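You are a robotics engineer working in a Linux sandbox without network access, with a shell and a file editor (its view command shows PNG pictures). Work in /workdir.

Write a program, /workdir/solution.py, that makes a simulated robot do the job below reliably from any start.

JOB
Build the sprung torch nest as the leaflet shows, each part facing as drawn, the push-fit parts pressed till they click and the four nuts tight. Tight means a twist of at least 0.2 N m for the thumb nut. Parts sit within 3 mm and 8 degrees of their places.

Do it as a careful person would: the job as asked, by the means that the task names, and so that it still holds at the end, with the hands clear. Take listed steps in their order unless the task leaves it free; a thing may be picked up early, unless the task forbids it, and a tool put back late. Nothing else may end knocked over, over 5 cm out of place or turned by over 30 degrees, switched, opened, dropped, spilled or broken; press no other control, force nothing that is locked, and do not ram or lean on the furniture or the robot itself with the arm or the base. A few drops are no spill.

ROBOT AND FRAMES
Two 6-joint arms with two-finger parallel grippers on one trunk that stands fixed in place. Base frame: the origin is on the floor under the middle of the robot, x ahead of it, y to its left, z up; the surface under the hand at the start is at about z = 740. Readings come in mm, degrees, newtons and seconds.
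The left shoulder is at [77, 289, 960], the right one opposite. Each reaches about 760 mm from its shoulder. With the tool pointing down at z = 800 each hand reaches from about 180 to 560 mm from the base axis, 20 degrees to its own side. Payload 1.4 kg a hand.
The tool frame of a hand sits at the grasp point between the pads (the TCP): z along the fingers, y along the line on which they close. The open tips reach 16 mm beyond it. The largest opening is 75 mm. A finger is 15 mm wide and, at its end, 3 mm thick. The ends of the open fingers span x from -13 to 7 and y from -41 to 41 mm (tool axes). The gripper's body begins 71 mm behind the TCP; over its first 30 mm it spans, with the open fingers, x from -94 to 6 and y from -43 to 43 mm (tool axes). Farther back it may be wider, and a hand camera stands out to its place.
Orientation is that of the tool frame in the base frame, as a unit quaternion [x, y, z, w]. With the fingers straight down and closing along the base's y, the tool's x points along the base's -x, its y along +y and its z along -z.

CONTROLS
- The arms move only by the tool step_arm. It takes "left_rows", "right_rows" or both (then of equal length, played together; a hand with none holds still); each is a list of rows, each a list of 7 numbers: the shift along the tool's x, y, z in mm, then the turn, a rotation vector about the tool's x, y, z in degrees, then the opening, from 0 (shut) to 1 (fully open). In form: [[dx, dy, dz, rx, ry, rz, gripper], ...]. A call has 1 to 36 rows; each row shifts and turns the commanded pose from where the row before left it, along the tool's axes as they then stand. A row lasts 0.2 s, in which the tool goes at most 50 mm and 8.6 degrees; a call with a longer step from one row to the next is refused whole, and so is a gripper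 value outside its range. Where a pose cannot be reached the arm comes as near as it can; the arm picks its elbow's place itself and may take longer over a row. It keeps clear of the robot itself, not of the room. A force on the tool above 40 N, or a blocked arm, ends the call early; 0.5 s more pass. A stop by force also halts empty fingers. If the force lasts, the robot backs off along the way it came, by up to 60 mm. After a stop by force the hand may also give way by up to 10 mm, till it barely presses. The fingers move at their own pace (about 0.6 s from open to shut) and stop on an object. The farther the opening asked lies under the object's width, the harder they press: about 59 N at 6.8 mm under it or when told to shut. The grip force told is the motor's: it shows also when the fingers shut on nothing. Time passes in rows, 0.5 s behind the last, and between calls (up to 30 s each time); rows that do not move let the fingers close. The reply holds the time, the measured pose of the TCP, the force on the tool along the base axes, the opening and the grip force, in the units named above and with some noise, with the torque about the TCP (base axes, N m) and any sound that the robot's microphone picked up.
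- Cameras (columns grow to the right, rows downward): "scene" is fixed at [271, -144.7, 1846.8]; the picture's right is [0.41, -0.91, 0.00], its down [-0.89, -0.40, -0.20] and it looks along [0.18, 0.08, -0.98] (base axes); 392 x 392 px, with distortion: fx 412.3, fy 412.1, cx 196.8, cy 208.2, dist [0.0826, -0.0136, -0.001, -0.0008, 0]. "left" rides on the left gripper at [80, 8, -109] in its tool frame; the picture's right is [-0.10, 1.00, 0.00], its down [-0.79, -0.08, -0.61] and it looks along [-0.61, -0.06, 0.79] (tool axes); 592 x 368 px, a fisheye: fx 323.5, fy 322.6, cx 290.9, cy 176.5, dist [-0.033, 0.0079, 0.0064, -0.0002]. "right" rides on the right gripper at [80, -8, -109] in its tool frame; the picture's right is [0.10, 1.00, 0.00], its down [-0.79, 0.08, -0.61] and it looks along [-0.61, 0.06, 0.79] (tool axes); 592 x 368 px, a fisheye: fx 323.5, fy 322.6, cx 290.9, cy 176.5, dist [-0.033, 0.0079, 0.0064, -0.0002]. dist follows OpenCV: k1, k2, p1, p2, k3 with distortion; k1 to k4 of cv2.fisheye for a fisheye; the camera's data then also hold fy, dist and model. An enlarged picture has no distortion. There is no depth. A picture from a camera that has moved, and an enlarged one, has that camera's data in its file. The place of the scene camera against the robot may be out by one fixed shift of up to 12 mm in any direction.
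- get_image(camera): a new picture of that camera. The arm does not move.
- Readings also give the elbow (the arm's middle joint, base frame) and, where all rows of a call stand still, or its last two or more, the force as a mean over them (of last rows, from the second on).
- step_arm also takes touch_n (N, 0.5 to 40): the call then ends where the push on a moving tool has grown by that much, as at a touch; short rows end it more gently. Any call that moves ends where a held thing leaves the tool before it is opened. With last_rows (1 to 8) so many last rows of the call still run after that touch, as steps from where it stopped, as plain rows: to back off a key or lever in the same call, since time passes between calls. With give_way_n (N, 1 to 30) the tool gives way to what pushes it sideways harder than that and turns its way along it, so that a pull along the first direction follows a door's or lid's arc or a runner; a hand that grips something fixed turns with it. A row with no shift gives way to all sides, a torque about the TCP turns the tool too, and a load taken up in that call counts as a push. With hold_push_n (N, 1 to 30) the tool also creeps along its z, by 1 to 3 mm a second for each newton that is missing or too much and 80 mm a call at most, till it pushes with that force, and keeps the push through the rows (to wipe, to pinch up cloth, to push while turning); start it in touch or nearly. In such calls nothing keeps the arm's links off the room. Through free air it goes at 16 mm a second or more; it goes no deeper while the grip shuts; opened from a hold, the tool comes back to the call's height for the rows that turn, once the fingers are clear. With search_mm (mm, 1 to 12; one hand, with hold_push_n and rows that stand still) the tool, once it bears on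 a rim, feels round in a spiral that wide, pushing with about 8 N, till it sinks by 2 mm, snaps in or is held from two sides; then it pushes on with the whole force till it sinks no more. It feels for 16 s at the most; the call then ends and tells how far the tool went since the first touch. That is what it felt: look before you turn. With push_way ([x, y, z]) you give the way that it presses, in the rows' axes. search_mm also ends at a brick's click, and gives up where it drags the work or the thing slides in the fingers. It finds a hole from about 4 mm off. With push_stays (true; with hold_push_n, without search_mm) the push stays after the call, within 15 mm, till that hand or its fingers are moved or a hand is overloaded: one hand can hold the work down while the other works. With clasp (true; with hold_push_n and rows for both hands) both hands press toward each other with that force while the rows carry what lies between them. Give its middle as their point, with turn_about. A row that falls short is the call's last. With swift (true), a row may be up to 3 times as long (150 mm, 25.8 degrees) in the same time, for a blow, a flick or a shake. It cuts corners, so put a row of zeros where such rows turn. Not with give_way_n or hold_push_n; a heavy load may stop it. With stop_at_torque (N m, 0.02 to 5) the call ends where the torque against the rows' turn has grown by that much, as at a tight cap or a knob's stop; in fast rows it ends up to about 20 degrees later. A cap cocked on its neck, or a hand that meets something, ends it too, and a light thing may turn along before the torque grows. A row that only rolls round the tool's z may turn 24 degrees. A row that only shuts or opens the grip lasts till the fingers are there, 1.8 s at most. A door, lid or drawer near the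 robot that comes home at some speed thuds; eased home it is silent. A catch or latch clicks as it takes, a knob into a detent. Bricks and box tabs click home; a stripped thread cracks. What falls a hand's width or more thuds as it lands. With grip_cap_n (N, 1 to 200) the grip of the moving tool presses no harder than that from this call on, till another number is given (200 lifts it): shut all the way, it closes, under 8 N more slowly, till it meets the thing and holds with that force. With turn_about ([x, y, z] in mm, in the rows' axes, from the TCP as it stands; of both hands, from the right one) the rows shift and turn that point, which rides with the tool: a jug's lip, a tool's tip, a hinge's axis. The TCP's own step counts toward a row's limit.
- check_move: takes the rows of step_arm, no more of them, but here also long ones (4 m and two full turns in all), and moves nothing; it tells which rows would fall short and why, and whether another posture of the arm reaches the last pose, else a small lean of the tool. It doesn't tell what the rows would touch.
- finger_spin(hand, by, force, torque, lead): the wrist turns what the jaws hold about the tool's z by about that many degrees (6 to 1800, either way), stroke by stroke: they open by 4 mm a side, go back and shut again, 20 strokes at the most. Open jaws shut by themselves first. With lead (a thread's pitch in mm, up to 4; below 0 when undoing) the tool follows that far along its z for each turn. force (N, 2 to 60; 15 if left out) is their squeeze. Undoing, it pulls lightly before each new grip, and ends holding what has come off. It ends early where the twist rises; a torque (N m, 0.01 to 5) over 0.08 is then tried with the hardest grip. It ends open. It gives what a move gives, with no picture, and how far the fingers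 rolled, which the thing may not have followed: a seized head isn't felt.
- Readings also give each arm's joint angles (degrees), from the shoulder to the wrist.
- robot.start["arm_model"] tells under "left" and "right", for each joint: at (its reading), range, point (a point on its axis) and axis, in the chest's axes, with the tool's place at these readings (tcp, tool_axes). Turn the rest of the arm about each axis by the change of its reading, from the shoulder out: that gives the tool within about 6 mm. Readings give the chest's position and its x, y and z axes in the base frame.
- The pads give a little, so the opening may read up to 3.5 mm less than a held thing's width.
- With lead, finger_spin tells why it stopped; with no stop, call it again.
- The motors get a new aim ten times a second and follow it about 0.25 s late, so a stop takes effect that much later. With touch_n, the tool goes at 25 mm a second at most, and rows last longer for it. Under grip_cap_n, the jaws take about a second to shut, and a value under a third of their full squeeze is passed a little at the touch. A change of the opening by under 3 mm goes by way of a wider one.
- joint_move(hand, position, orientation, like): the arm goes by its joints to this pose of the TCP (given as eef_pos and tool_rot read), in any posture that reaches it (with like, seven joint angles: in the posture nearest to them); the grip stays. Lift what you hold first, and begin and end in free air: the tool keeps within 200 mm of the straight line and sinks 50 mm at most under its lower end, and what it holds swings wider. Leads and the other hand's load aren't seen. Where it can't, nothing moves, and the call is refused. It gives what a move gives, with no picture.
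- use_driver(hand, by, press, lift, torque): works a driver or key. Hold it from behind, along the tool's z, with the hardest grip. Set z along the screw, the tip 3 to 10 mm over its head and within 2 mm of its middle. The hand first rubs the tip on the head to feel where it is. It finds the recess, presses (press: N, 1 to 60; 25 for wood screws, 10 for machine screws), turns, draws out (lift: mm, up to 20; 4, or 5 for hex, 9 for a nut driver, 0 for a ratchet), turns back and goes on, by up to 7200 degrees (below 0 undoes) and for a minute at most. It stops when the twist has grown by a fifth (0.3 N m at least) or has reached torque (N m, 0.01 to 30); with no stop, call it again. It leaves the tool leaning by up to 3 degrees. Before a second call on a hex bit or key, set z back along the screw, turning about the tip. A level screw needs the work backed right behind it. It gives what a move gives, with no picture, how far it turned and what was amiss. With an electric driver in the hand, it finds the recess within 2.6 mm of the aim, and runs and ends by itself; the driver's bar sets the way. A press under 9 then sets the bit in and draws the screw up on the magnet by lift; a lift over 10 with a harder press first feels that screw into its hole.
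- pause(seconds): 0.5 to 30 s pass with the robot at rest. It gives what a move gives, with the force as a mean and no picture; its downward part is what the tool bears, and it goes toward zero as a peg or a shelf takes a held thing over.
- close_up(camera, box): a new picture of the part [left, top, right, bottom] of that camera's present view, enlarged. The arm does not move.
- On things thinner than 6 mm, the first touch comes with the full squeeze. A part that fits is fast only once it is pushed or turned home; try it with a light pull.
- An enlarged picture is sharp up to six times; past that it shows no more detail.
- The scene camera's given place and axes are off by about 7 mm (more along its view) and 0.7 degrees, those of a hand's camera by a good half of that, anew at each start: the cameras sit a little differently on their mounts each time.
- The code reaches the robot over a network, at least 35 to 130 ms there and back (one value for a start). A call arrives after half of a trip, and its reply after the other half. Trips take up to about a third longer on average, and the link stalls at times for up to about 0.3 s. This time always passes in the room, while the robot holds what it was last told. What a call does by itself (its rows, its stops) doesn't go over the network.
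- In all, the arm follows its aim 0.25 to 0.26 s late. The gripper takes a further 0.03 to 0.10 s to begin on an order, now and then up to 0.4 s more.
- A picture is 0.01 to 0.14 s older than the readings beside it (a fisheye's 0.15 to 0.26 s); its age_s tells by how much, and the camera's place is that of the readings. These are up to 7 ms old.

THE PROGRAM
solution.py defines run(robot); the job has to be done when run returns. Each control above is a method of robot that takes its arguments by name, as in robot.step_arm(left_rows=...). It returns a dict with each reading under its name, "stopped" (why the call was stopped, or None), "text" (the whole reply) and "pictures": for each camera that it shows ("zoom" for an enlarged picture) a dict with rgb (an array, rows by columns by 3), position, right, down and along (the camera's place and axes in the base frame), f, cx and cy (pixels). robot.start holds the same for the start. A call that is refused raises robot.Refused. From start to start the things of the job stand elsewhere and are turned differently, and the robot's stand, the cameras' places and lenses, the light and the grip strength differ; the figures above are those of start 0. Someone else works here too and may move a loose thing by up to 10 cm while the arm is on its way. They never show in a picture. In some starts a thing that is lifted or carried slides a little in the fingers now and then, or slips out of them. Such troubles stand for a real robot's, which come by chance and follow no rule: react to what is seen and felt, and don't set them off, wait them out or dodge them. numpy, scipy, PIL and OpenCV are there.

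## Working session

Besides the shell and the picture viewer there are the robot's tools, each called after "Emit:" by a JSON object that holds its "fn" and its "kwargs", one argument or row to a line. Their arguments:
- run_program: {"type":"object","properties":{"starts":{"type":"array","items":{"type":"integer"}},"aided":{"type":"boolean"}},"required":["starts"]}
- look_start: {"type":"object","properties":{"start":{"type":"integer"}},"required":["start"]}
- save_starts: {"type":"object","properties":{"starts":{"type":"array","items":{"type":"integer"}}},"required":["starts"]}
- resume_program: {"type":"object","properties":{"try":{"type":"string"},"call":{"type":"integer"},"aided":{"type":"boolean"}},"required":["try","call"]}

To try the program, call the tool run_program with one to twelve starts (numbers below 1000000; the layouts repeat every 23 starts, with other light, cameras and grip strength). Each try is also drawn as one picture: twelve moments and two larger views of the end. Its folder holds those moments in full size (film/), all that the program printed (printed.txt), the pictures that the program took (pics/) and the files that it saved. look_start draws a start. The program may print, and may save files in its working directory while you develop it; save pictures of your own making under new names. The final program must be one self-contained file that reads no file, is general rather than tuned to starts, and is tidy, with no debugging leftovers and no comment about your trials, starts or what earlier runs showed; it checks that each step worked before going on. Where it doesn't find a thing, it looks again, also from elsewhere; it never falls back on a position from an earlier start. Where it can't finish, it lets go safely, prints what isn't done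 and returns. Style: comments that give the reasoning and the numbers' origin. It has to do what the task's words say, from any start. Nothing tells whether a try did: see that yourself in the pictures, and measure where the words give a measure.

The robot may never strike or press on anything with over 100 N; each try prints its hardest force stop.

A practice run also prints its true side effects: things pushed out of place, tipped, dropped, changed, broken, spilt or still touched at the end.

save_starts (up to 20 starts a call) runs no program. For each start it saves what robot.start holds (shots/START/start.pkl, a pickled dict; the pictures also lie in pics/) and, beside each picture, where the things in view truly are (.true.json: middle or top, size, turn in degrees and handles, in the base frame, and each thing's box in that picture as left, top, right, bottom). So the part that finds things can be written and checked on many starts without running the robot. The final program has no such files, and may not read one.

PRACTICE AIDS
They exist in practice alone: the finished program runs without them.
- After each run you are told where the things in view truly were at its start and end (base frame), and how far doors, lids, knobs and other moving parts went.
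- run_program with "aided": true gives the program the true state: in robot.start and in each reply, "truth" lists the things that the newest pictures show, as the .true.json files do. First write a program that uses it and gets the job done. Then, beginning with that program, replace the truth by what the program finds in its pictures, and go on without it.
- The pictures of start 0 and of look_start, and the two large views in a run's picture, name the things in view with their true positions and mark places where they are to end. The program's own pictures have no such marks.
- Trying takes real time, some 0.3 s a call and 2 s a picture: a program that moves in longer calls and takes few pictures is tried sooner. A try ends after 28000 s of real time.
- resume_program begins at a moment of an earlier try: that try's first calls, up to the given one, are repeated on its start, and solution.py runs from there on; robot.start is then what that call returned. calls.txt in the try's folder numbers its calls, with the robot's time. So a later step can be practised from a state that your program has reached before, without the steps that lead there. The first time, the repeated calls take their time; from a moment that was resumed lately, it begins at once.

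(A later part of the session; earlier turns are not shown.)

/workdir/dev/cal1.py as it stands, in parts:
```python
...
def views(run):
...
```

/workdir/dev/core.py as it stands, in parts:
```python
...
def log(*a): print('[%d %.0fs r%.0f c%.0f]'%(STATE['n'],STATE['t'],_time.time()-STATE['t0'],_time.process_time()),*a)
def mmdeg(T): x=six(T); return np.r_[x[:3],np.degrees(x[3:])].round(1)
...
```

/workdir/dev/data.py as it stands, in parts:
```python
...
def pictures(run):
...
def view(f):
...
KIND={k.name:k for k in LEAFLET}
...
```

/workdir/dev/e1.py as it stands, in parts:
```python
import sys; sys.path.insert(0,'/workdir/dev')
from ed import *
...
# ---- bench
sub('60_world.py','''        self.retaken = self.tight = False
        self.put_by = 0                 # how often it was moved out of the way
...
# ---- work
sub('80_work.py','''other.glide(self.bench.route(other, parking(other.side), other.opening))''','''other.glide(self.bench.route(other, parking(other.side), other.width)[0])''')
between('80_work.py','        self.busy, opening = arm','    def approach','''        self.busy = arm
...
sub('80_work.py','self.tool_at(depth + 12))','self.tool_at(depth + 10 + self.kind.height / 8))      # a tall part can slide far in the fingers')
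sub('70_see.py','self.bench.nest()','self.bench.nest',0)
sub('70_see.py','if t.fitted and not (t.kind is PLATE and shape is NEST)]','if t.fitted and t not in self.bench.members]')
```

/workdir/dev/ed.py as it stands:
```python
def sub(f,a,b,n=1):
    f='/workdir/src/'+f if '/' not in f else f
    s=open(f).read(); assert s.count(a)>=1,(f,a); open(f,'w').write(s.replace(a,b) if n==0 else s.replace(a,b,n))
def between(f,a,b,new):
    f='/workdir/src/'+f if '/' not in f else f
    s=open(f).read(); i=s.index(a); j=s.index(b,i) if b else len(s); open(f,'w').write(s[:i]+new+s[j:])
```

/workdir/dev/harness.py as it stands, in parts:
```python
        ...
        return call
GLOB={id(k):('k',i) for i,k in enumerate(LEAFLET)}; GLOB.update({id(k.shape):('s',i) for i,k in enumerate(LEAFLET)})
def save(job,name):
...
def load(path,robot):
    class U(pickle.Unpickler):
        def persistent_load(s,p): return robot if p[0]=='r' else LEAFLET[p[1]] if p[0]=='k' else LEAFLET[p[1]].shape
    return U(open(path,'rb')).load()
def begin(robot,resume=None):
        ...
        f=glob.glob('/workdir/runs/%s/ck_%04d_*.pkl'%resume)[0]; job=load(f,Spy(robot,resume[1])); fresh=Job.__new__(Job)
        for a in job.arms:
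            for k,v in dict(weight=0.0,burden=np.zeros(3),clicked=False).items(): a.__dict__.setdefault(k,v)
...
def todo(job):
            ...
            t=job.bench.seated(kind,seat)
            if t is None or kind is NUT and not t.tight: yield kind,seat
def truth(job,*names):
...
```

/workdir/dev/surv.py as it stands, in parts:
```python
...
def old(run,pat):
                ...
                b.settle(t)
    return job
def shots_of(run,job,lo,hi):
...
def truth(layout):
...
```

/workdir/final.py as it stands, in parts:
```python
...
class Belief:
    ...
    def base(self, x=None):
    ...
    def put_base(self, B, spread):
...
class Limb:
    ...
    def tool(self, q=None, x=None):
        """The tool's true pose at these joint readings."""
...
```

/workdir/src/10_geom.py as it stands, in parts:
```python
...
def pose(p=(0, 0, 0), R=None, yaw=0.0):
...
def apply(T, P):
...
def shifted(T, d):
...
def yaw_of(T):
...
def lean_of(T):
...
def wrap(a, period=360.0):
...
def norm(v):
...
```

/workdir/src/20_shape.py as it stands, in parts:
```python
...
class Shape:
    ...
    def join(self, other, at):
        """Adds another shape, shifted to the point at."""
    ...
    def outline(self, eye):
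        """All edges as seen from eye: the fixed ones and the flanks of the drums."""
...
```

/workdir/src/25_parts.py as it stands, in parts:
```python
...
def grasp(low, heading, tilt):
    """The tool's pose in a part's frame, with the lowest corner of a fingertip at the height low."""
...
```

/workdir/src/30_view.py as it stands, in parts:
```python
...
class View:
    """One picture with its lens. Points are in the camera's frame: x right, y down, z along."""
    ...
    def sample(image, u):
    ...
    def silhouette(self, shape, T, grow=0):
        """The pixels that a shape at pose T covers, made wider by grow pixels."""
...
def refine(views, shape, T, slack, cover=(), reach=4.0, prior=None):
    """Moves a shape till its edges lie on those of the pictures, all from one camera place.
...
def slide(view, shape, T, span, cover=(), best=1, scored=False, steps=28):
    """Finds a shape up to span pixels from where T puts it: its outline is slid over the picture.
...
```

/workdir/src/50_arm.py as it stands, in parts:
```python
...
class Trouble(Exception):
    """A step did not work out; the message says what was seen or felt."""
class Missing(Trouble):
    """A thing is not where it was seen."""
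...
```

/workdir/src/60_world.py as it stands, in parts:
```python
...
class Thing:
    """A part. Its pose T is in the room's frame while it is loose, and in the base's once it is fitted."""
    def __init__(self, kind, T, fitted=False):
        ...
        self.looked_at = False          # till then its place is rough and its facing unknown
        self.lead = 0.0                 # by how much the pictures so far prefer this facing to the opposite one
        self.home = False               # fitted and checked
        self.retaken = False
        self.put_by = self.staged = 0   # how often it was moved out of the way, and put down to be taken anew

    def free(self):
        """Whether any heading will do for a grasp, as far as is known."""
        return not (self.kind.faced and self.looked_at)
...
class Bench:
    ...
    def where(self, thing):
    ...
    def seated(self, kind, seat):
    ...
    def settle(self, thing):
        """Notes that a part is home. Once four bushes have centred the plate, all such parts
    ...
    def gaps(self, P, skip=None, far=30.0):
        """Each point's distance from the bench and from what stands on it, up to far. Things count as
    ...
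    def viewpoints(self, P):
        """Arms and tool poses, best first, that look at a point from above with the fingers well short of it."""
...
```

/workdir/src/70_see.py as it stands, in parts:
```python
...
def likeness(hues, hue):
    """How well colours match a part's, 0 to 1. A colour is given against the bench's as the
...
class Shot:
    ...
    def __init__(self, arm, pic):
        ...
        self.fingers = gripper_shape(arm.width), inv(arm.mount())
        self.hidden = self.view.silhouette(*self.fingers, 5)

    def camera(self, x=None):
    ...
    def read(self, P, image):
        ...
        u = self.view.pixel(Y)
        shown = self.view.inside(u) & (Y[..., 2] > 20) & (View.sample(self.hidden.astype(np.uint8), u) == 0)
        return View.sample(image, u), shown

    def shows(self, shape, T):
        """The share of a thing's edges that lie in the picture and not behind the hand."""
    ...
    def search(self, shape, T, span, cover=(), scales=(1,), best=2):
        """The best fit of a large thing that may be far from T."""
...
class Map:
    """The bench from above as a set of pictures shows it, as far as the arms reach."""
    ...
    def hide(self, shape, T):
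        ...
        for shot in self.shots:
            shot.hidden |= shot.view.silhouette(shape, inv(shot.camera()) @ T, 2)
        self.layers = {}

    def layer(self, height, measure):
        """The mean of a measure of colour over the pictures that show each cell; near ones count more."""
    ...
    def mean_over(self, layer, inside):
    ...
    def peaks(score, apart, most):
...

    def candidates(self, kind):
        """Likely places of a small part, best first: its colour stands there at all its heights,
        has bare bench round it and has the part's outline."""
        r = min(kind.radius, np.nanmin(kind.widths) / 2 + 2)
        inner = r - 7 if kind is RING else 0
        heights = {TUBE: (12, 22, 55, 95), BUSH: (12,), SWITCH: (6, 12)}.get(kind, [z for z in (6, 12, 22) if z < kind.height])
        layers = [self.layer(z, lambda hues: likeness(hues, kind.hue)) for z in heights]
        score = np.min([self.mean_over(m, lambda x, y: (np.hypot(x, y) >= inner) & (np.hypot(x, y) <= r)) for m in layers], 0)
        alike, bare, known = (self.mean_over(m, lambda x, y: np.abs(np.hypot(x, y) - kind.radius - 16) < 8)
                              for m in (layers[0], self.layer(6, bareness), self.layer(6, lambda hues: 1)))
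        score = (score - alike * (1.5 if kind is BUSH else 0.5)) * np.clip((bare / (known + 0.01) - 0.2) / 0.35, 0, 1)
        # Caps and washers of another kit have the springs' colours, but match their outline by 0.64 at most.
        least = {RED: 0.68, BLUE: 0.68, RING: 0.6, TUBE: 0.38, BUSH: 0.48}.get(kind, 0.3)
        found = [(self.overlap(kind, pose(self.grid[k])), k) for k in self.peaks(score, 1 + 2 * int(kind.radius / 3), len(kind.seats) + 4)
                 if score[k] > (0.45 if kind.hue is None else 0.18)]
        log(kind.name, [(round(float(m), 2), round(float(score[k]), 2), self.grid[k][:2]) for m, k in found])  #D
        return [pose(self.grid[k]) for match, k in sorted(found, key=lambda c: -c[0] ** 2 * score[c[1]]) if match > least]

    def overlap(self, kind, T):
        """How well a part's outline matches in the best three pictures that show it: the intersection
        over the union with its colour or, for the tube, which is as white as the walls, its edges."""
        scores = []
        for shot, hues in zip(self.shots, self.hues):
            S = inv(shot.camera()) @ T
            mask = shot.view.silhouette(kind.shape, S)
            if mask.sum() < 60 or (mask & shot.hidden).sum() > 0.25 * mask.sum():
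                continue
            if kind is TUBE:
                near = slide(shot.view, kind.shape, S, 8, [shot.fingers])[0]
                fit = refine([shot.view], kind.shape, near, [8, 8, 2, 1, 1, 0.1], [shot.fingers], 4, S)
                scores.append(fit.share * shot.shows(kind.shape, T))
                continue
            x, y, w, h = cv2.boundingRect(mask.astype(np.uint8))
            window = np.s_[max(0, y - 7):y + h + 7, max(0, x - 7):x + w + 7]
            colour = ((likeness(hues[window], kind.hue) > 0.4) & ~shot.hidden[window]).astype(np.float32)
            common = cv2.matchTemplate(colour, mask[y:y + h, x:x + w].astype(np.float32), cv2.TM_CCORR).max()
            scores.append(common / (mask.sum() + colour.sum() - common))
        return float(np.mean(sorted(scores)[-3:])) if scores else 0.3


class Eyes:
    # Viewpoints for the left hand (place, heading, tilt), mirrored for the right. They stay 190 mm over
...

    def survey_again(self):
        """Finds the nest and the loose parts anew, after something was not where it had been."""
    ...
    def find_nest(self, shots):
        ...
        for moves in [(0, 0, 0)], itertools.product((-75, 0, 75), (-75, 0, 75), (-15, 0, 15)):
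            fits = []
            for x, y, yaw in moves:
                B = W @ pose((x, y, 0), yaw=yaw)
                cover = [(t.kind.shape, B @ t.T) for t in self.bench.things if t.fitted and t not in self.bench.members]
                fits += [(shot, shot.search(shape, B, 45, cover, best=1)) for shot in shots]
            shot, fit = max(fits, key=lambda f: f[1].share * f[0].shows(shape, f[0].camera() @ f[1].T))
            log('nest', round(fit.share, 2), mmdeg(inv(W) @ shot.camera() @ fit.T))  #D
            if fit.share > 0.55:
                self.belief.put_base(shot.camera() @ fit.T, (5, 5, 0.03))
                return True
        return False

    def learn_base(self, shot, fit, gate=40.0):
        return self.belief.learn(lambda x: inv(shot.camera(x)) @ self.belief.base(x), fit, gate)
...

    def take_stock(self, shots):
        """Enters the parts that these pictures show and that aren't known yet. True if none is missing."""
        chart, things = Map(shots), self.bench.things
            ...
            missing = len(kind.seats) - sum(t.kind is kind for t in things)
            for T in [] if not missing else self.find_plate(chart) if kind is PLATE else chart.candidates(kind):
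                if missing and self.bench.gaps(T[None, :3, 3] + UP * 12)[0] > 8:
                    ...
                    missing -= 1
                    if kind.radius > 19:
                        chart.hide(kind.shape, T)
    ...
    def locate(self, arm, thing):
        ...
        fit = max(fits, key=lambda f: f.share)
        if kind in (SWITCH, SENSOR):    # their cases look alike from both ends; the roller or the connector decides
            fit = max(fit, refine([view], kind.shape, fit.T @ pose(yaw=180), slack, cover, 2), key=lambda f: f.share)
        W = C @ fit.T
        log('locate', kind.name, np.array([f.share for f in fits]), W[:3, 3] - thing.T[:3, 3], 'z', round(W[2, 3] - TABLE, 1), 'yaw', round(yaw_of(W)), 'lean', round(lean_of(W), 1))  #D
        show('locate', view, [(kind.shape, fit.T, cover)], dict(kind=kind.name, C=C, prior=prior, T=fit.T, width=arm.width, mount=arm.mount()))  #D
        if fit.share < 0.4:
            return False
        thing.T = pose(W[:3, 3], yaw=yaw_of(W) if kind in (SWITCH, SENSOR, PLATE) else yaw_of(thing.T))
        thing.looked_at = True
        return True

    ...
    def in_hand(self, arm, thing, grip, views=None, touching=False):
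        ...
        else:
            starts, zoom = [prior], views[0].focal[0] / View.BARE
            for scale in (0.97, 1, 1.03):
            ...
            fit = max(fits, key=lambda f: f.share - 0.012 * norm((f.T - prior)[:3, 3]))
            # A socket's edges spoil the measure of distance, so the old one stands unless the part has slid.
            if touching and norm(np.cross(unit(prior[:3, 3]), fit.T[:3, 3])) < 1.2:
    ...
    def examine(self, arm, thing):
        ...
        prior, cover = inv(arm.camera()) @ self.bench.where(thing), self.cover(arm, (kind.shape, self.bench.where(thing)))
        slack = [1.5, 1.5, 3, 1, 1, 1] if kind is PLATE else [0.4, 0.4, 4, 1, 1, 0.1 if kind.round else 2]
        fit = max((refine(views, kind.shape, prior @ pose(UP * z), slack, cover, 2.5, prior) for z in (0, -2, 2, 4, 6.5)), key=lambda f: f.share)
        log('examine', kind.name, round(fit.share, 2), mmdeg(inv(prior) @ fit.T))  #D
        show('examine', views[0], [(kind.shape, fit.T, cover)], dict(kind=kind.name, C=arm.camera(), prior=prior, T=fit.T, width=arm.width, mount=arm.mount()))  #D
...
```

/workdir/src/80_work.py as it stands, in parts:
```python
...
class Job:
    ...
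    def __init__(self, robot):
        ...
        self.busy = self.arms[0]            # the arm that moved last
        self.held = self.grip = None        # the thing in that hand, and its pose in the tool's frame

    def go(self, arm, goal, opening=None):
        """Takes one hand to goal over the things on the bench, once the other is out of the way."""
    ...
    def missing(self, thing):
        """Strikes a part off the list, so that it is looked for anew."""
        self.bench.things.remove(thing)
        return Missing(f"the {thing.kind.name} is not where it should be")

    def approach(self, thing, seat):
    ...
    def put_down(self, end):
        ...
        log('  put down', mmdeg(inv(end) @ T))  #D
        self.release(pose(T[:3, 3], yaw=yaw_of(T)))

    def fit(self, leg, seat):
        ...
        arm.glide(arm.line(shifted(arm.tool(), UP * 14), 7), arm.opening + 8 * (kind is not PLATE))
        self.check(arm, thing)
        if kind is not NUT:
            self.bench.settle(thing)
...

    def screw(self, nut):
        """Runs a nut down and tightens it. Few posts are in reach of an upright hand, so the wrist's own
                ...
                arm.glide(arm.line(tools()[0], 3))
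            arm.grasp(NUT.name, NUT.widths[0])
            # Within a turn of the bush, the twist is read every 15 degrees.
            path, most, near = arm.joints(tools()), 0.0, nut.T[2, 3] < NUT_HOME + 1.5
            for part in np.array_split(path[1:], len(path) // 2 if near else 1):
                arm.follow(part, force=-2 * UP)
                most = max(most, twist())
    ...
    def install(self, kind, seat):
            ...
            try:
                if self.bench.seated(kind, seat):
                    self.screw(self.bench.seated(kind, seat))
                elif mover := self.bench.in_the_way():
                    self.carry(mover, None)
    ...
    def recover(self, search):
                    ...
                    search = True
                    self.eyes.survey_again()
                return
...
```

```bash
cd /workdir; cat > dev/e2.py <<'E'
import sys; sys.path.insert(0,'/workdir/dev')
from ed import *
between('70_see.py','    def candidates(self','class Eyes:','''    def candidates(self, kind):
        """Likely places of a small part, best first: its colour stands there at all its heights,
        has bare bench round it and has the part's outline."""
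        r, white = min(kind.radius, np.nanmin(kind.widths) / 2 + 2), kind.hue is None
        inner = r - 7 if kind is RING else 0
        heights = {TUBE: (12, 22, 55, 95), BUSH: (12,), SWITCH: (6, 12)}.get(kind, [z for z in (6, 12, 22) if z < kind.height])
        layers = [self.layer(z, lambda hues: likeness(hues, kind.hue)) for z in heights]
        score = np.min([self.mean_over(m, lambda x, y: (np.hypot(x, y) >= inner) & (np.hypot(x, y) <= r)) for m in layers], 0)

        def round_about(layer, way=0, wide=180):
            return self.mean_over(layer, lambda x, y: (np.abs(np.hypot(x, y) - kind.radius - 13) < 6)
                                  & (np.abs(wrap(np.degrees(np.arctan2(y, x)) - way)) <= wide))
        # A wall or a neighbour may fill a quarter of the surroundings.
        alike = np.sort([round_about(layers[0], way, 23) for way in range(0, 360, 45)], 0)[:6].mean(0)
        bare = round_about(self.layer(6, bareness)) / (round_about(self.layer(6, lambda hues: 1)) + 0.01)
        score = (score - alike * (1.5 if kind is BUSH else 0.5)) * np.clip((bare - 0.15) / 0.3, 0, 1)
        # The look-alikes (another kit's caps and washers, the walls, the leaflet) match by a little less than this.
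        least = {RED: 0.68, BLUE: 0.68, RING: 0.6, TUBE: 0.52, BUSH: 0.59}.get(kind, 0.3)
        found = [((self.edge_match if white else self.colour_match)(kind, pose(self.grid[k])), k)
                 for k in self.peaks(score, 1 + 2 * int(kind.radius / 3), len(kind.seats) + 4 + 4 * white) if score[k] > (0.3 if white else 0.18)]
        log(kind.name, [(round(float(m), 2), round(float(score[k]), 2), self.grid[k][:2]) for m, k in found])  #D
        return [pose(self.grid[k]) for match, k in sorted(found, key=lambda c: -c[0] ** 2 * score[c[1]]) if match > least]

    def showing(self, kind, T):
        """The pictures in which a part at T would show whole, nearest first, each with its pose and its pixels."""
        for shot, hues in sorted(zip(self.shots, self.hues), key=lambda pair: norm((pair[0].camera() - T)[:3, 3])):
            S = inv(shot.camera()) @ T
            mask = shot.view.silhouette(kind.shape, S)
            if mask.sum() >= 60 and shot.shows(kind.shape, T) > 0.7:
                yield shot, hues, S, mask

    def edge_match(self, kind, T):
        """The share of a white part's edges that the best two pictures show; its colour is also the walls'."""
        shares = [refine([shot.view], kind.shape, slide(shot.view, kind.shape, S, 8, [shot.fingers])[0],
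                         [8, 8, 2, 1, 1, 0.1], [shot.fingers], 2, S).share for shot, _, S, _ in itertools.islice(self.showing(kind, T), 4)]
        return float(np.mean(sorted(shares + [0.35])[-2:]))

    def colour_match(self, kind, T):
        """The intersection over the union of a part's outline with its colour, in the best three pictures."""
        scores = []
        for shot, hues, _, mask in self.showing(kind, T):
            x, y, w, h = cv2.boundingRect(mask.astype(np.uint8))
            window = np.s_[max(0, y - 7):y + h + 7, max(0, x - 7):x + w + 7]
            colour = ((likeness(hues[window], kind.hue) > 0.4) & ~shot.hidden[window]).astype(np.float32)
            common = cv2.matchTemplate(colour, mask[y:y + h, x:x + w].astype(np.float32), cv2.TM_CCORR).max()
            scores.append(common / (mask.sum() + colour.sum() - common))
        return float(np.mean(sorted(scores)[-3:])) if scores else 0.3


''')
between('70_see.py','    def survey_again(self):','    def learn_base','''    def survey_again(self, near=None):
        """Finds the nest and the loose parts anew, after something was not where it had been, near this point."""
        shots = []
        for arm, T in [] if near is None else self.bench.viewpoints(near)[:3]:
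            self.go(arm, T, arm.FULL)
            shots.append(self.shot(arm))
        shots += self.tour(self.TOUR)
        self.find_nest(shots)
        known = [t for t in self.bench.things if not t.fitted]
        self.bench.things[:] = [t for t in self.bench.things if t.fitted]
        if not self.take_stock(shots, known):
            self.take_stock(shots + self.tour(self.DETOUR))

    def find_nest(self, shots):
        """Looks for the nest where it was, then up to 110 mm round about."""
        shape, W = self.bench.nest, self.belief.base()
        shots = sorted(shots, key=lambda s: -s.shows(shape, W))[:2]
        for moves in [(0, 0, 0)], itertools.product((-75, 0, 75), (-75, 0, 75), (-15, 0, 15)):
            fits = []
            for x, y, yaw in moves:
                B = W @ pose((x, y, 0), yaw=yaw)
                cover = [(t.kind.shape, B @ t.T) for t in self.bench.things if t.fitted and t not in self.bench.members]
                fits += [(shot, shot.search(shape, B, 45, cover, best=1)) for shot in shots]
            shot, fit = max(fits, key=lambda f: f[1].share * f[0].shows(shape, f[0].camera() @ f[1].T))
            B = shot.camera() @ fit.T
            log('nest', round(fit.share, 2), mmdeg(inv(W) @ B))  #D
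            # The plate hides many of the base's edges, so a poorer match counts if it lies where the nest was.
            if fit.share > min(0.5, 0.3 + 0.01 * norm((B - W)[:3, 3])):
                self.belief.put_base(B, (5, 5, 0.03))
                return

''')
sub('70_see.py','''    def take_stock(self, shots):
        """Enters the parts that these pictures show and that aren't known yet. True if none is missing."""''','''    def take_stock(self, shots, known=()):
        """Enters the parts that these pictures show and that aren't listed yet. Those known from
        before stay where they were unless the pictures show enough others. True if none is missing."""''')
between('70_see.py','            for T in [] if not missing else','                    if kind.radius > 19','''            found = [Thing(kind, T) for T in ([] if not missing else self.find_plate(chart) if kind is PLATE else chart.candidates(kind))]
            for thing in found + [t for t in known if t.kind is kind]:
                T = thing.T
                if missing and (self.bench.gaps(T[None, :3, 3] + UP * 12)[0] > 8 or T[2, 3] > TABLE + 10):
                    things.append(thing)
                    thing.looked_at |= kind is PLATE
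                    missing -= 1
''')
between('70_see.py','        if kind in (SWITCH, SENSOR):    # their cases','        W = C @ fit.T','''        lead = 0
        if kind in (SWITCH, SENSOR):    # their cases look alike from both ends; the roller or the connector decides
            turned = refine([view], kind.shape, fit.T @ pose(yaw=180), slack, cover, 2)
            lead = fit.share - turned.share + thing.lead * thing.looked_at
            log('  facing', round(fit.share, 2), round(turned.share, 2), round(lead, 2))  #D
            fit = fit if lead > 0 else turned
''')
sub('70_see.py','''        if fit.share < 0.4:
            return False
        thing.T = pose(W[:3, 3], yaw=yaw_of(W) if kind in (SWITCH, SENSOR, PLATE) else yaw_of(thing.T))
        thing.looked_at = True
''','''        # A neighbour of another size fits only above or below the bench.
        if fit.share < 0.4 or abs(W[2, 3] - thing.T[2, 3]) > 8 or lean_of(W) > 5:
            return False
        thing.T = pose(W[:3, 3], yaw=yaw_of(W) if kind in (SWITCH, SENSOR, PLATE) else yaw_of(thing.T))
        thing.looked_at, thing.lead = True, abs(lead)
''')
between('70_see.py','            starts, zoom = [prior]','            # A socket','''            fits, down = [], -inv(arm.camera())[:3, 2]
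            for slid in np.arange(0, kind.height / 3, 6):       # the longer the part, the farther it can slide and stay
                starts = [middle := shifted(prior, slid * down)]
                for scale in (0.97, 1, 1.03):
                    starts += slide(views[0], kind.shape, pose(scale * middle[:3, 3], prior[:3, :3]), 9 * views[0].focal[0] / View.BARE, cover, 2, steps=14)
                # The part stood upright when it was grasped, which tells its turn better than a grazing view does.
                fits += [refine(views, kind.shape, S, [3, 3, 3, 0.5, 0.5, 0.5], cover, 2, middle) for S in starts]
                fit = max(fits, key=lambda f: f.share - 0.012 * min(10, norm((f.T - prior)[:3, 3])))
                if fit.share > 0.62:
                    break
''')
between('70_see.py','        slack = [1.5, 1.5, 3, 1, 1, 1] if kind is PLATE',"        log('examine'",'''        fits = []
        for aside in (1.5 if kind is PLATE else 0.4, 2.0):      # at first the post or socket is trusted to centre it
            for z in (0, -2, 2, 4, 6.5):
                S = prior @ pose(UP * z)
                S = slide(views[0], kind.shape, S, 6 * views[0].focal[0] / View.BARE, cover, steps=14)[0] if aside == 2 else S
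                fits.append(refine(views, kind.shape, S, [aside, aside, 4, 1, 1, 0.1 if kind.round else 1.5], cover, 2.5, prior))
            fit = max(fits, key=lambda f: f.share)
            if fit.share > 0.6:
                break
''')
sub('80_work.py','''        self.bench.things.remove(thing)
        return Missing(f"the {thing.kind.name} is not where it should be")''','''        self.bench.things.remove(thing)
        self.last_seen = self.bench.where(thing)[:3, 3] * [1, 1, 0] + TABLE * UP
        return Missing(f"the {thing.kind.name} is not where it should be")''')
sub('80_work.py','''and its pose in the tool's frame
''','''and its pose in the tool's frame
        self.last_seen = None               # the place of a part that has gone missing
''')
sub('80_work.py','self.eyes.survey_again()','self.eyes.survey_again(self.last_seen)\n                    self.last_seen = None')
sub('80_work.py','''            self.bench.things.remove(thing)
            self.held, arm.weight = None, 0.0''','''            thing.T = arm.tool() @ self.grip
            self.missing(thing)
            self.held, arm.weight = None, 0.0''')
sub('80_work.py','self.release(pose(T[:3, 3], yaw=yaw_of(T)))','self.release(pose((*T[:2, 3], TABLE), yaw=yaw_of(T)))')
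between('80_work.py','''        self.check(arm, thing)
''','    def screw','''        thing.clicked = arm.clicked
        if kind is not NUT:
            self.check(thing, arm)

    def check(self, thing, arm=None):
        """Makes sure that a part which has been let go is home, first with the hand that is near. If not, it counts as loose again."""
        kind, seat = thing.kind, thing.T
        if not thing.clicked:
            off = self.eyes.examine(arm, thing) if arm else None
            for arm, T in self.bench.viewpoints(self.bench.where(thing)[:3, 3])[:3] if off is None else []:
                self.go(arm, T, arm.FULL)
                if (off := self.eyes.examine(arm, thing)) is not None:
                    break
            if off is None:
                raise self.missing(thing)
            # A push fit that looks home without a click is taken out and pressed in once more.
            if off[2, 3] > 3 or kind.clicks and not thing.retaken:
                thing.T, thing.fitted, thing.retaken = self.bench.where(thing) @ pose(off[:3, 3]), False, True
                raise Trouble(f"the {kind.name} stands {off[2, 3]:.1f} mm above its seat" + kind.clicks * " and has not clicked")
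        if kind is TUBE:                # its boss doesn't set its facing, as the sockets do for the boxes
            thing.T, thing.fitted = self.bench.where(thing), False
            turned = yaw_of(inv(self.belief.base()) @ thing.T) if self.eyes.inspect(thing) else 0
            log('  turned', turned)  #D
            if abs(turned) > 6:
                raise Trouble(f"the tube's slot is {turned:.0f} degrees off the front")
            thing.T, thing.fitted = seat, True
        self.bench.settle(thing)

''')
sub('80_work.py','''                if self.bench.seated(kind, seat):
                    self.screw(self.bench.seated(kind, seat))
''','''                if thing := self.bench.seated(kind, seat):
                    (self.screw if kind is NUT else self.check)(thing)
''')
sub('80_work.py','''            arm.grasp(NUT.name, NUT.widths[0])
''','''            try:
                arm.grasp(NUT.name, NUT.widths[0])
            except Missing:
                raise self.missing(nut) from None
''')
sub('60_world.py','self.retaken = False','self.clicked = self.retaken = False')
sub('/workdir/dev/harness.py','if t is None or kind is NUT and not t.tight:','if t is None or not t.home:')
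between('/workdir/dev/harness.py','        for a in job.arms:','        return job','''        b=job.bench; job.__dict__.setdefault('last_seen',None)
        if 'members' not in b.__dict__:
            b.nest,b.members=BASE,[]
            for t in b.things: t.home=t.clicked=False; t.lead=0; t.staged=0
            for t in b.things:
                if t.fitted and (t.kind is not NUT or t.tight):
                    if t.kind is NUT: t.T[2,3]=NUT_HOME
                    b.settle(t)
''')
sub('/workdir/dev/harness.py',"for i,k in enumerate(LEAFLET)})","for i,k in enumerate(LEAFLET)}); GLOB[id(BASE)]=('b',0)")
sub('/workdir/dev/harness.py',"return robot if p[0]=='r' else","return robot if p[0]=='r' else BASE if p[0]=='b' else")
E
python3 dev/e2.py; cat > dev/t1.py <<'E'
from surv import *
import time
names={'limit switch':'switch','stop buffer':'buffer','red spring':'red','blue spring':'blue','guide bush':'bush','thumb nut':'nut'}
for s in range(23,35)[int(sys.argv[1])::2]:
    run='041_start%d'%s; job=old(run,'*survey'); shots=shots_of(run,job,0,22); was=list(job.bench.things); job.bench.things[:]=[]
    L=[]; core.log=lambda *a:L.append(a); t0=time.time(); ok=job.eyes.take_stock(shots)
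    print('==',s,ok,'%.0fs'%(time.time()-t0),'new',[(t.kind.name,t.T[:2,3]) for t in job.bench.things if min([norm((t.T-o.T)[:2,3]) for o in was if o.kind is t.kind]+[99])>15],
          'gone',[(t.kind.name,t.T[:2,3]) for t in was if min([norm((t.T-o.T)[:2,3]) for o in job.bench.things if o.kind is t.kind]+[99])>15])
    print('   ',' | '.join(a[0].split()[-1][:4]+' '+' '.join('%d'%(100*c[0]) for c in sorted(a[1],key=lambda c:-c[0])[:len(KIND[a[0]].seats)+1]) for a in L if a[0] in KIND))
if sys.argv[1]=='0':
    job=old('041_start24','*ring'); job.bench.things[:]=[t for t in job.bench.things if t.fitted]; core.log=print
    shots=shots_of('041_start24',job,1072,1094); job.eyes.find_nest(shots); Map(shots); job.eyes.take_stock(shots)
E
cd dev; (python3 t1.py 0 > /tmp/a0 2>&1 & python3 t1.py 1 > /tmp/a1 2>&1; wait); cat /tmp/a0 /tmp/a1 | cut -c1-420
```

```text
== 23 False 7s new [] gone [('thumb nut', array([ 472., -344.]))]
    tube 79 42 | ring 84 | sens 63 | swit 53 | buff 74 74 | spri 95 94 | spri 88 81 48 | nut 64 57 47 | bush 79 78 75 63 51
== 25 True 6s new [] gone []
    tube 66 41 | ring 86 | sens 43 | swit 41 | buff 74 69 | spri 96 94 | spri 88 71 51 | nut 68 61 52 44 | bush 81 77 75 71 49
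== 27 True 6s new [] gone []
    tube 66 38 | ring 84 | sens 57 | swit 56 | buff 75 69 | spri 95 94 | spri 90 87 46 | nut 68 68 57 52 | bush 84 84 82 80 52
== 29 False 6s new [] gone [('blue spring', array([340., 192.]))]
    tube 80 69 | ring 86 | sens 67 | swit 39 | buff 84 79 | spri 95 94 | spri 86 62 48 | nut 70 66 53 52 | bush 88 83 80 80 52
== 31 True 7s new [] gone []
    tube 69 50 | ring 84 | sens 42 | swit 41 | buff 79 76 | spri 93 93 53 | spri 87 76 48 | nut 72 67 62 54 30 | bush 87 84 80 77 49
== 33 True 7s new [] gone []
    tube 62 40 | ring 84 | sens 76 | swit 40 | buff 79 69 | spri 96 94 | spri 88 83 54 | nut 71 69 68 61 | bush 88 86 83 81 51
nest 0.47 [ 3.4 -2.6 -2.5 -0.5 -0.7 -0.2]
tube [(0.19, 0.57, array([ 816., -468.])), (0.42, 0.51, array([728., -56.])), (0.39, 0.51, array([732., -88.])), (0.43, 0.49, array([728., -12.])), (0.24, 0.45, array([ 564., -484.])), (0.23, 0.44, array([ 760., -476.])), (0.25, 0.42, array([ 704., -480.])), (0.22, 0.42, array([ 488., -488.])), (0.25, 0.41, array([ 428., -488.]))]
ring []
sensor []
red spring [(0.54, 0.59, array([452., 400.]))]
blue spring [(0.47, 0.46, array([476., 340.]))]
thumb nut []
guide bush [(0.39, 0.69, array([724.,  32.])), (0.44, 0.64, array([720.,  84.])), (0.46, 0.6, array([720.,  68.])), (0.34, 0.56, array([436., -68.])), (0.47, 0.48, array([ 828., -468.])), (0.5, 0.46, array([ 744., -304.])), (0.4, 0.45, array([ 736., -168.])), (0.33, 0.42, array([ 472., -196.])), (0.38, 0.38, array([732., -84.])), (0.42, 0.36, array([724.,  -8.]))]
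stock [('limit switch', array([0., 0.])), ('stop buffer', array([-52.,   0.])), ('stop buffer', array([52.,  0.])), ('red spring', array([-86., -34.]))]
== 24 True 7s new [] gone []
    tube 71 46 | ring 84 | sens 64 | swit 34 | buff 75 69 | spri 95 95 53 | spri 83 82 59 | nut 61 56 49 45 | bush 86 81 78 76 48
== 26 True 7s new [('guide bush', array([ 332., -464.]))] gone []
    tube 74 43 | ring 85 | sens 70 | swit 35 | buff 78 72 | spri 94 93 54 | spri 91 86 48 | nut 71 65 56 52 | bush 86 82 81 78 50
== 28 True 6s new [] gone []
    tube 79 46 | ring 85 | sens 62 | swit 39 | buff 82 81 | spri 95 93 54 | spri 88 88 48 | nut 66 56 52 52 | bush 83 83 81 81 52
== 30 True 7s new [] gone []
    tube 68 54 | ring 87 | sens 68 | swit 47 | buff 71 68 | spri 95 93 54 | spri 87 81 51 | nut 60 49 41 37 | bush 80 79 70 70 46
== 32 True 6s new [] gone []
    tube 69 43 | ring 86 | sens 67 | swit 55 | buff 77 76 | spri 96 95 56 | spri 91 74 52 | nut 73 61 56 43 | bush 86 86 85 84 60
== 34 True 7s new [] gone []
    tube 79 35 | ring 82 | sens 60 | swit 56 | buff 80 76 | spri 95 95 | spri 80 78 44 | nut 67 56 55 53 27 | bush 90 88 87 85 56
```

```bash
cd /workdir; python3 - <<'E'
import sys; sys.path.insert(0,'/workdir/dev')
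from ed import *
sub('70_see.py','if mask.sum() >= 60 and shot.shows(kind.shape, T) > 0.7:','if mask.sum() >= 60 and (mask & shot.hidden).sum() < 0.25 * mask.sum() and shot.shows(kind.shape, T) > 0.7:')
sub('70_see.py','BUSH: 0.59}','BUSH: 0.61}')
E
cat > dev/t2.py <<'E'
from surv import *
for s,kind,p in ((23,NUT,(472,-344)),(29,BLUE,(340,192))):
    run='041_start%d'%s; job=old(run,'*survey'); shots=shots_of(run,job,0,22); job.bench.things[:]=[]
    L=[]; core.log=lambda *a:L.append(a); job.eyes.take_stock(shots); print([a for a in L if a[0] in (kind.name,'tube')])
    print([(t['name'],t['centre']) for t in truth(s-23) if norm(np.array(t['centre'][:2])-p)<110])
    print([l for l in open('/workdir/runs/%s/out.txt'%run) if kind.name+' [(' in l][:1])
job=old('041_start24','*_ring'); job.bench.things[:]=[t for t in job.bench.things if t.fitted]; core.log=print
shots=shots_of('041_start24',job,1072,1094); job.eyes.find_nest(shots); job.eyes.take_stock(shots)
ims=[s.view.rgb[::-1,::-1,::-1] for s in shots]; cv2.imwrite('/workdir/v/a.png',np.vstack([np.hstack(ims[i:i+3]) for i in (1,4,7)]))
E
cd dev; python3 t2.py | cut -c1-700
```

```text
[('tube', [(0.79, 0.67, array([ 432., -276.])), (0.37, 0.59, array([736.,  20.])), (0.42, 0.56, array([736., -40.])), (0.28, 0.53, array([ 820., -420.])), (0.21, 0.52, array([ 736., -424.])), (0.26, 0.48, array([ 764., -388.])), (0.22, 0.44, array([ 672., -432.])), (0.21, 0.42, array([ 608., -432.])), (0.22, 0.39, array([ 220., -420.]))]), ('thumb nut', [(0.64, 0.57, array([ 628., -244.])), (0.58, 0.49, array([ 684., -292.])), (0.47, 0.35, array([ 496., -288.]))])]
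[('thumb nut', [476.0, -345.0, 747.0]), ('thumb nut', [498.0, -293.0, 747.0])]
['[22 36s r94 c16] thumb nut [(0.64, 0.57, array([ 628., -244.])), (0.58, 0.49, array([ 684., -292.])), (0.47, 0.35, array([ 496., -288.]))]\n']
[('tube', [(0.8, 0.72, array([ 488., -328.])), (0.27, 0.58, array([ 816., -424.])), (0.2, 0.49, array([ 748., -424.])), (0.39, 0.46, array([736.,  32.])), (0.22, 0.45, array([ 444., -432.])), (0.22, 0.44, array([ 668., -432.])), (0.69, 0.43, array([ 508., -376.])), (0.23, 0.37, array([ 220., -432.])), (0.47, 0.36, array([ 740., -256.]))]), ('blue spring', [(0.86, 0.69, array([548., 136.])), (0.62, 0.59, array([340., 192.])), (0.48, 0.52, array([476., 396.]))])]
[('die spring', [348.0, 189.0, 755.0])]
['[22 38s r99 c15] blue spring [(0.86, 0.68, array([552., 132.])), (0.76, 0.59, array([340., 192.])), (0.59, 0.49, array([480., 396.]))]\n']
nest 0.65 [ 2.3 -0.2  0.8 -0.4 -0.2 -0.1]
tube [(0.2, 0.58, array([ 816., -472.])), (0.43, 0.54, array([736., -92.])), (0.43, 0.52, array([732., -20.])), (0.4, 0.52, array([732., -60.])), (0.22, 0.45, array([ 764., -480.])), (0.24, 0.43, array([ 568., -488.])), (0.2, 0.43, array([ 496., -488.])), (0.23, 0.41, array([ 644., -484.])), (0.26, 0.41, array([ 428., -488.]))]
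stock [('plate', array([0., 0.])), ('limit switch', array([0., 0.])), ('stop buffer', array([-52.,   0.])), ('stop buffer', array([52.,  0.])), ('red spring', array([-86., -34.])), ('red spring', array([-86.,  34.])), ('blue spring', array([ 86., -34.])), ('blue spring', array([86., 34.])), ('ring', array([52.,  0.])), ('sensor', array([0., 0.])), ('thumb nut', array([-86., -34.])), ('thumb nut', array([86., 34.])), ('thumb nut', array([ 86., -34.])), ('thumb nut', array([-86.,  34.])), ('guide bush', array([-86., -34.])), ('guide bush', array([ 86., -34.])), ('guide bush', array([86., 34.])), ('guide bush', array([-86.,  34.]))][ WARN:0@19.041] global loadsave.cpp:1063 imwrite_ Unsupported depth image for selected encoder is fallbacked to CV_8U.
```

View /workdir/v/a.png

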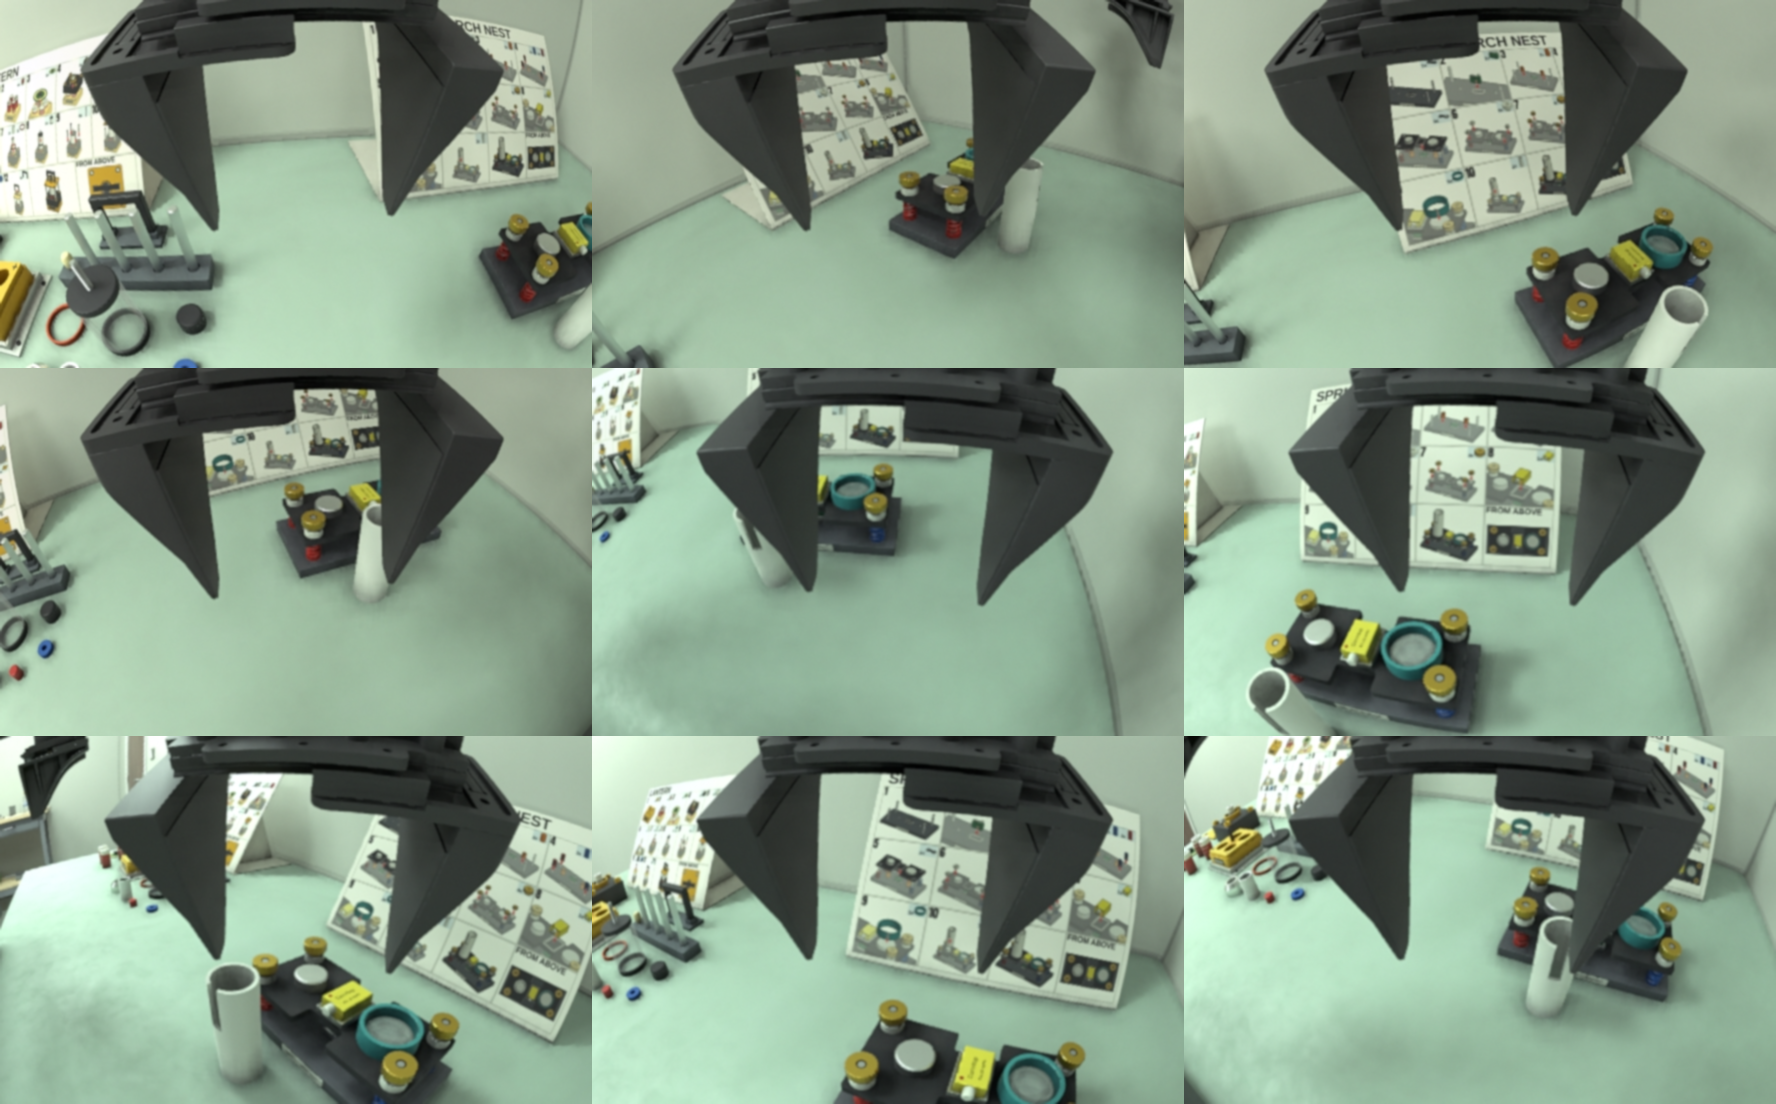

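```bash
cd /workdir; python3 - <<'E'
import sys; sys.path.insert(0,'/workdir/dev')
from ed import *
sub('70_see.py','''        self.hidden = self.view.silhouette(*self.fingers, 5)
''','''        self.veil = np.where(self.view.silhouette(*self.fingers, 5), 0, 1e4).astype(np.float32)     # how far each pixel can see
''')
sub('70_see.py','''(View.sample(self.hidden.astype(np.uint8), u) == 0)''','''(View.sample(self.veil, u) > np.linalg.norm(Y, axis=-1))''')
sub('70_see.py','''            shot.hidden |= shot.view.silhouette(shape, inv(shot.camera()) @ T, 2)
''','''            S = inv(shot.camera()) @ T
            nearest = np.linalg.norm(apply(S, np.vstack(shape.skins)), axis=1).min()
            np.minimum(shot.veil, nearest, out=shot.veil, where=shot.view.silhouette(shape, S, 2))
''')
sub('70_see.py','''would show whole, nearest first, each with its pose and its pixels."""''','''would show, nearest first, each with its pose, its pixels and the hidden ones."""''')
between('70_see.py','            mask = shot.view.silhouette(kind.shape, S)\n            if mask','    def edge_match','''            mask, hidden = shot.view.silhouette(kind.shape, S), shot.veil < norm(apply(S, UP * kind.height / 2))
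            if mask.sum() >= 60 and (mask & hidden).sum() < 0.25 * mask.sum():
                yield shot, hues, S, mask, hidden

''')
between('70_see.py','        shares = [refine([shot.view]','        return float(np.mean(sorted(shares','''        shares = []
        for shot, _, S, _, _ in itertools.islice((s for s in self.showing(kind, T) if s[0].shows(kind.shape, T) > 0.6), 4):
            near = slide(shot.view, kind.shape, S, 8, [shot.fingers])[0]
            shares.append(refine([shot.view], kind.shape, near, [8, 8, 2, 1, 1, 0.1], [shot.fingers], 2, S).share)
''')
sub('70_see.py','for shot, hues, _, mask in self.showing','for shot, hues, _, mask, hidden in self.showing')
sub('70_see.py','~shot.hidden[window]','~hidden[window]')
E
cd dev; sed -i "s/'\*ring'/'*_ring'/" t1.py; (python3 t1.py 0 > /tmp/a0 2>&1 & python3 t1.py 1 > /tmp/a1 2>&1; wait); cat /tmp/a0 /tmp/a1 | cut -c1-220
```

```text
== 23 False 9s new [] gone [('thumb nut', array([ 472., -344.]))]
    tube 79 42 | ring 86 | sens 64 | swit 53 | buff 74 74 | spri 95 94 | spri 88 81 62 | nut 64 57 47 | bush 79 78 75 63 51
== 25 True 7s new [] gone []
    tube 66 41 | ring 86 | sens 43 | swit 41 | buff 75 74 | spri 96 94 | spri 88 71 61 | nut 69 61 56 44 | bush 81 77 75 71 49
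== 27 True 8s new [] gone []
    tube 66 38 | ring 84 | sens 57 | swit 57 | buff 75 69 | spri 95 94 | spri 90 87 59 | nut 68 68 63 57 | bush 84 84 82 80 52
== 29 True 7s new [] gone []
    tube 80 69 | ring 89 | sens 67 | swit 39 | buff 84 79 | spri 95 94 | spri 89 76 62 | nut 73 70 65 53 | bush 89 88 80 80 52
== 31 True 7s new [] gone []
    tube 69 50 | ring 87 | sens 43 | swit 42 | buff 79 76 | spri 95 93 53 | spri 87 76 48 | nut 78 73 62 54 34 | bush 87 84 80 77 52
== 33 True 7s new [] gone []
    tube 62 40 | ring 85 | sens 76 | swit 40 | buff 79 69 | spri 96 94 | spri 88 83 54 | nut 71 70 69 68 | bush 88 86 83 78 51
nest 0.65 [ 2.3 -0.2  0.8 -0.4 -0.2 -0.1]
tube [(0.24, 0.58, array([ 816., -472.])), (0.43, 0.53, array([736., -92.])), (0.43, 0.52, array([732., -20.])), (0.4, 0.52, array([732., -60.])), (0.23, 0.45, array([ 760., -480.])), (0.24, 0.43, array([ 568., -488.])),
stock [('plate', array([0., 0.])), ('limit switch', array([0., 0.])), ('stop buffer', array([-52.,   0.])), ('stop buffer', array([52.,  0.])), ('red spring', array([-86., -34.])), ('red spring', array([-86.,  34.])), ('
== 24 True 8s new [] gone []
    tube 71 46 | ring 84 | sens 64 | swit 34 | buff 76 75 | spri 95 95 53 | spri 89 82 59 | nut 61 56 54 45 | bush 86 81 78 76 48
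== 26 True 7s new [('guide bush', array([ 332., -464.]))] gone []
    tube 74 46 | ring 87 | sens 88 | swit 35 | buff 79 78 | spri 94 93 54 | spri 91 86 48 | nut 72 65 63 56 | bush 86 82 81 79 50
== 28 True 8s new [] gone []
    tube 79 46 | ring 85 | sens 62 | swit 39 | buff 84 81 | spri 95 93 54 | spri 92 88 48 | nut 66 56 52 52 | bush 83 83 81 81 52
== 30 True 7s new [] gone []
    tube 68 54 | ring 88 | sens 68 | swit 64 | buff 76 68 | spri 95 93 54 | spri 87 81 51 | nut 60 49 41 37 | bush 80 79 70 70 46
== 32 True 7s new [] gone []
    tube 69 43 | ring 88 | sens 67 | swit 55 | buff 77 76 | spri 96 95 56 | spri 91 74 52 | nut 73 61 56 43 | bush 86 86 85 84 54
== 34 True 7s new [] gone []
    tube 79 35 | ring 83 | sens 66 | swit 56 | buff 80 76 | spri 95 95 | spri 85 80 59 | nut 70 64 56 53 30 | bush 90 88 87 85 56
```

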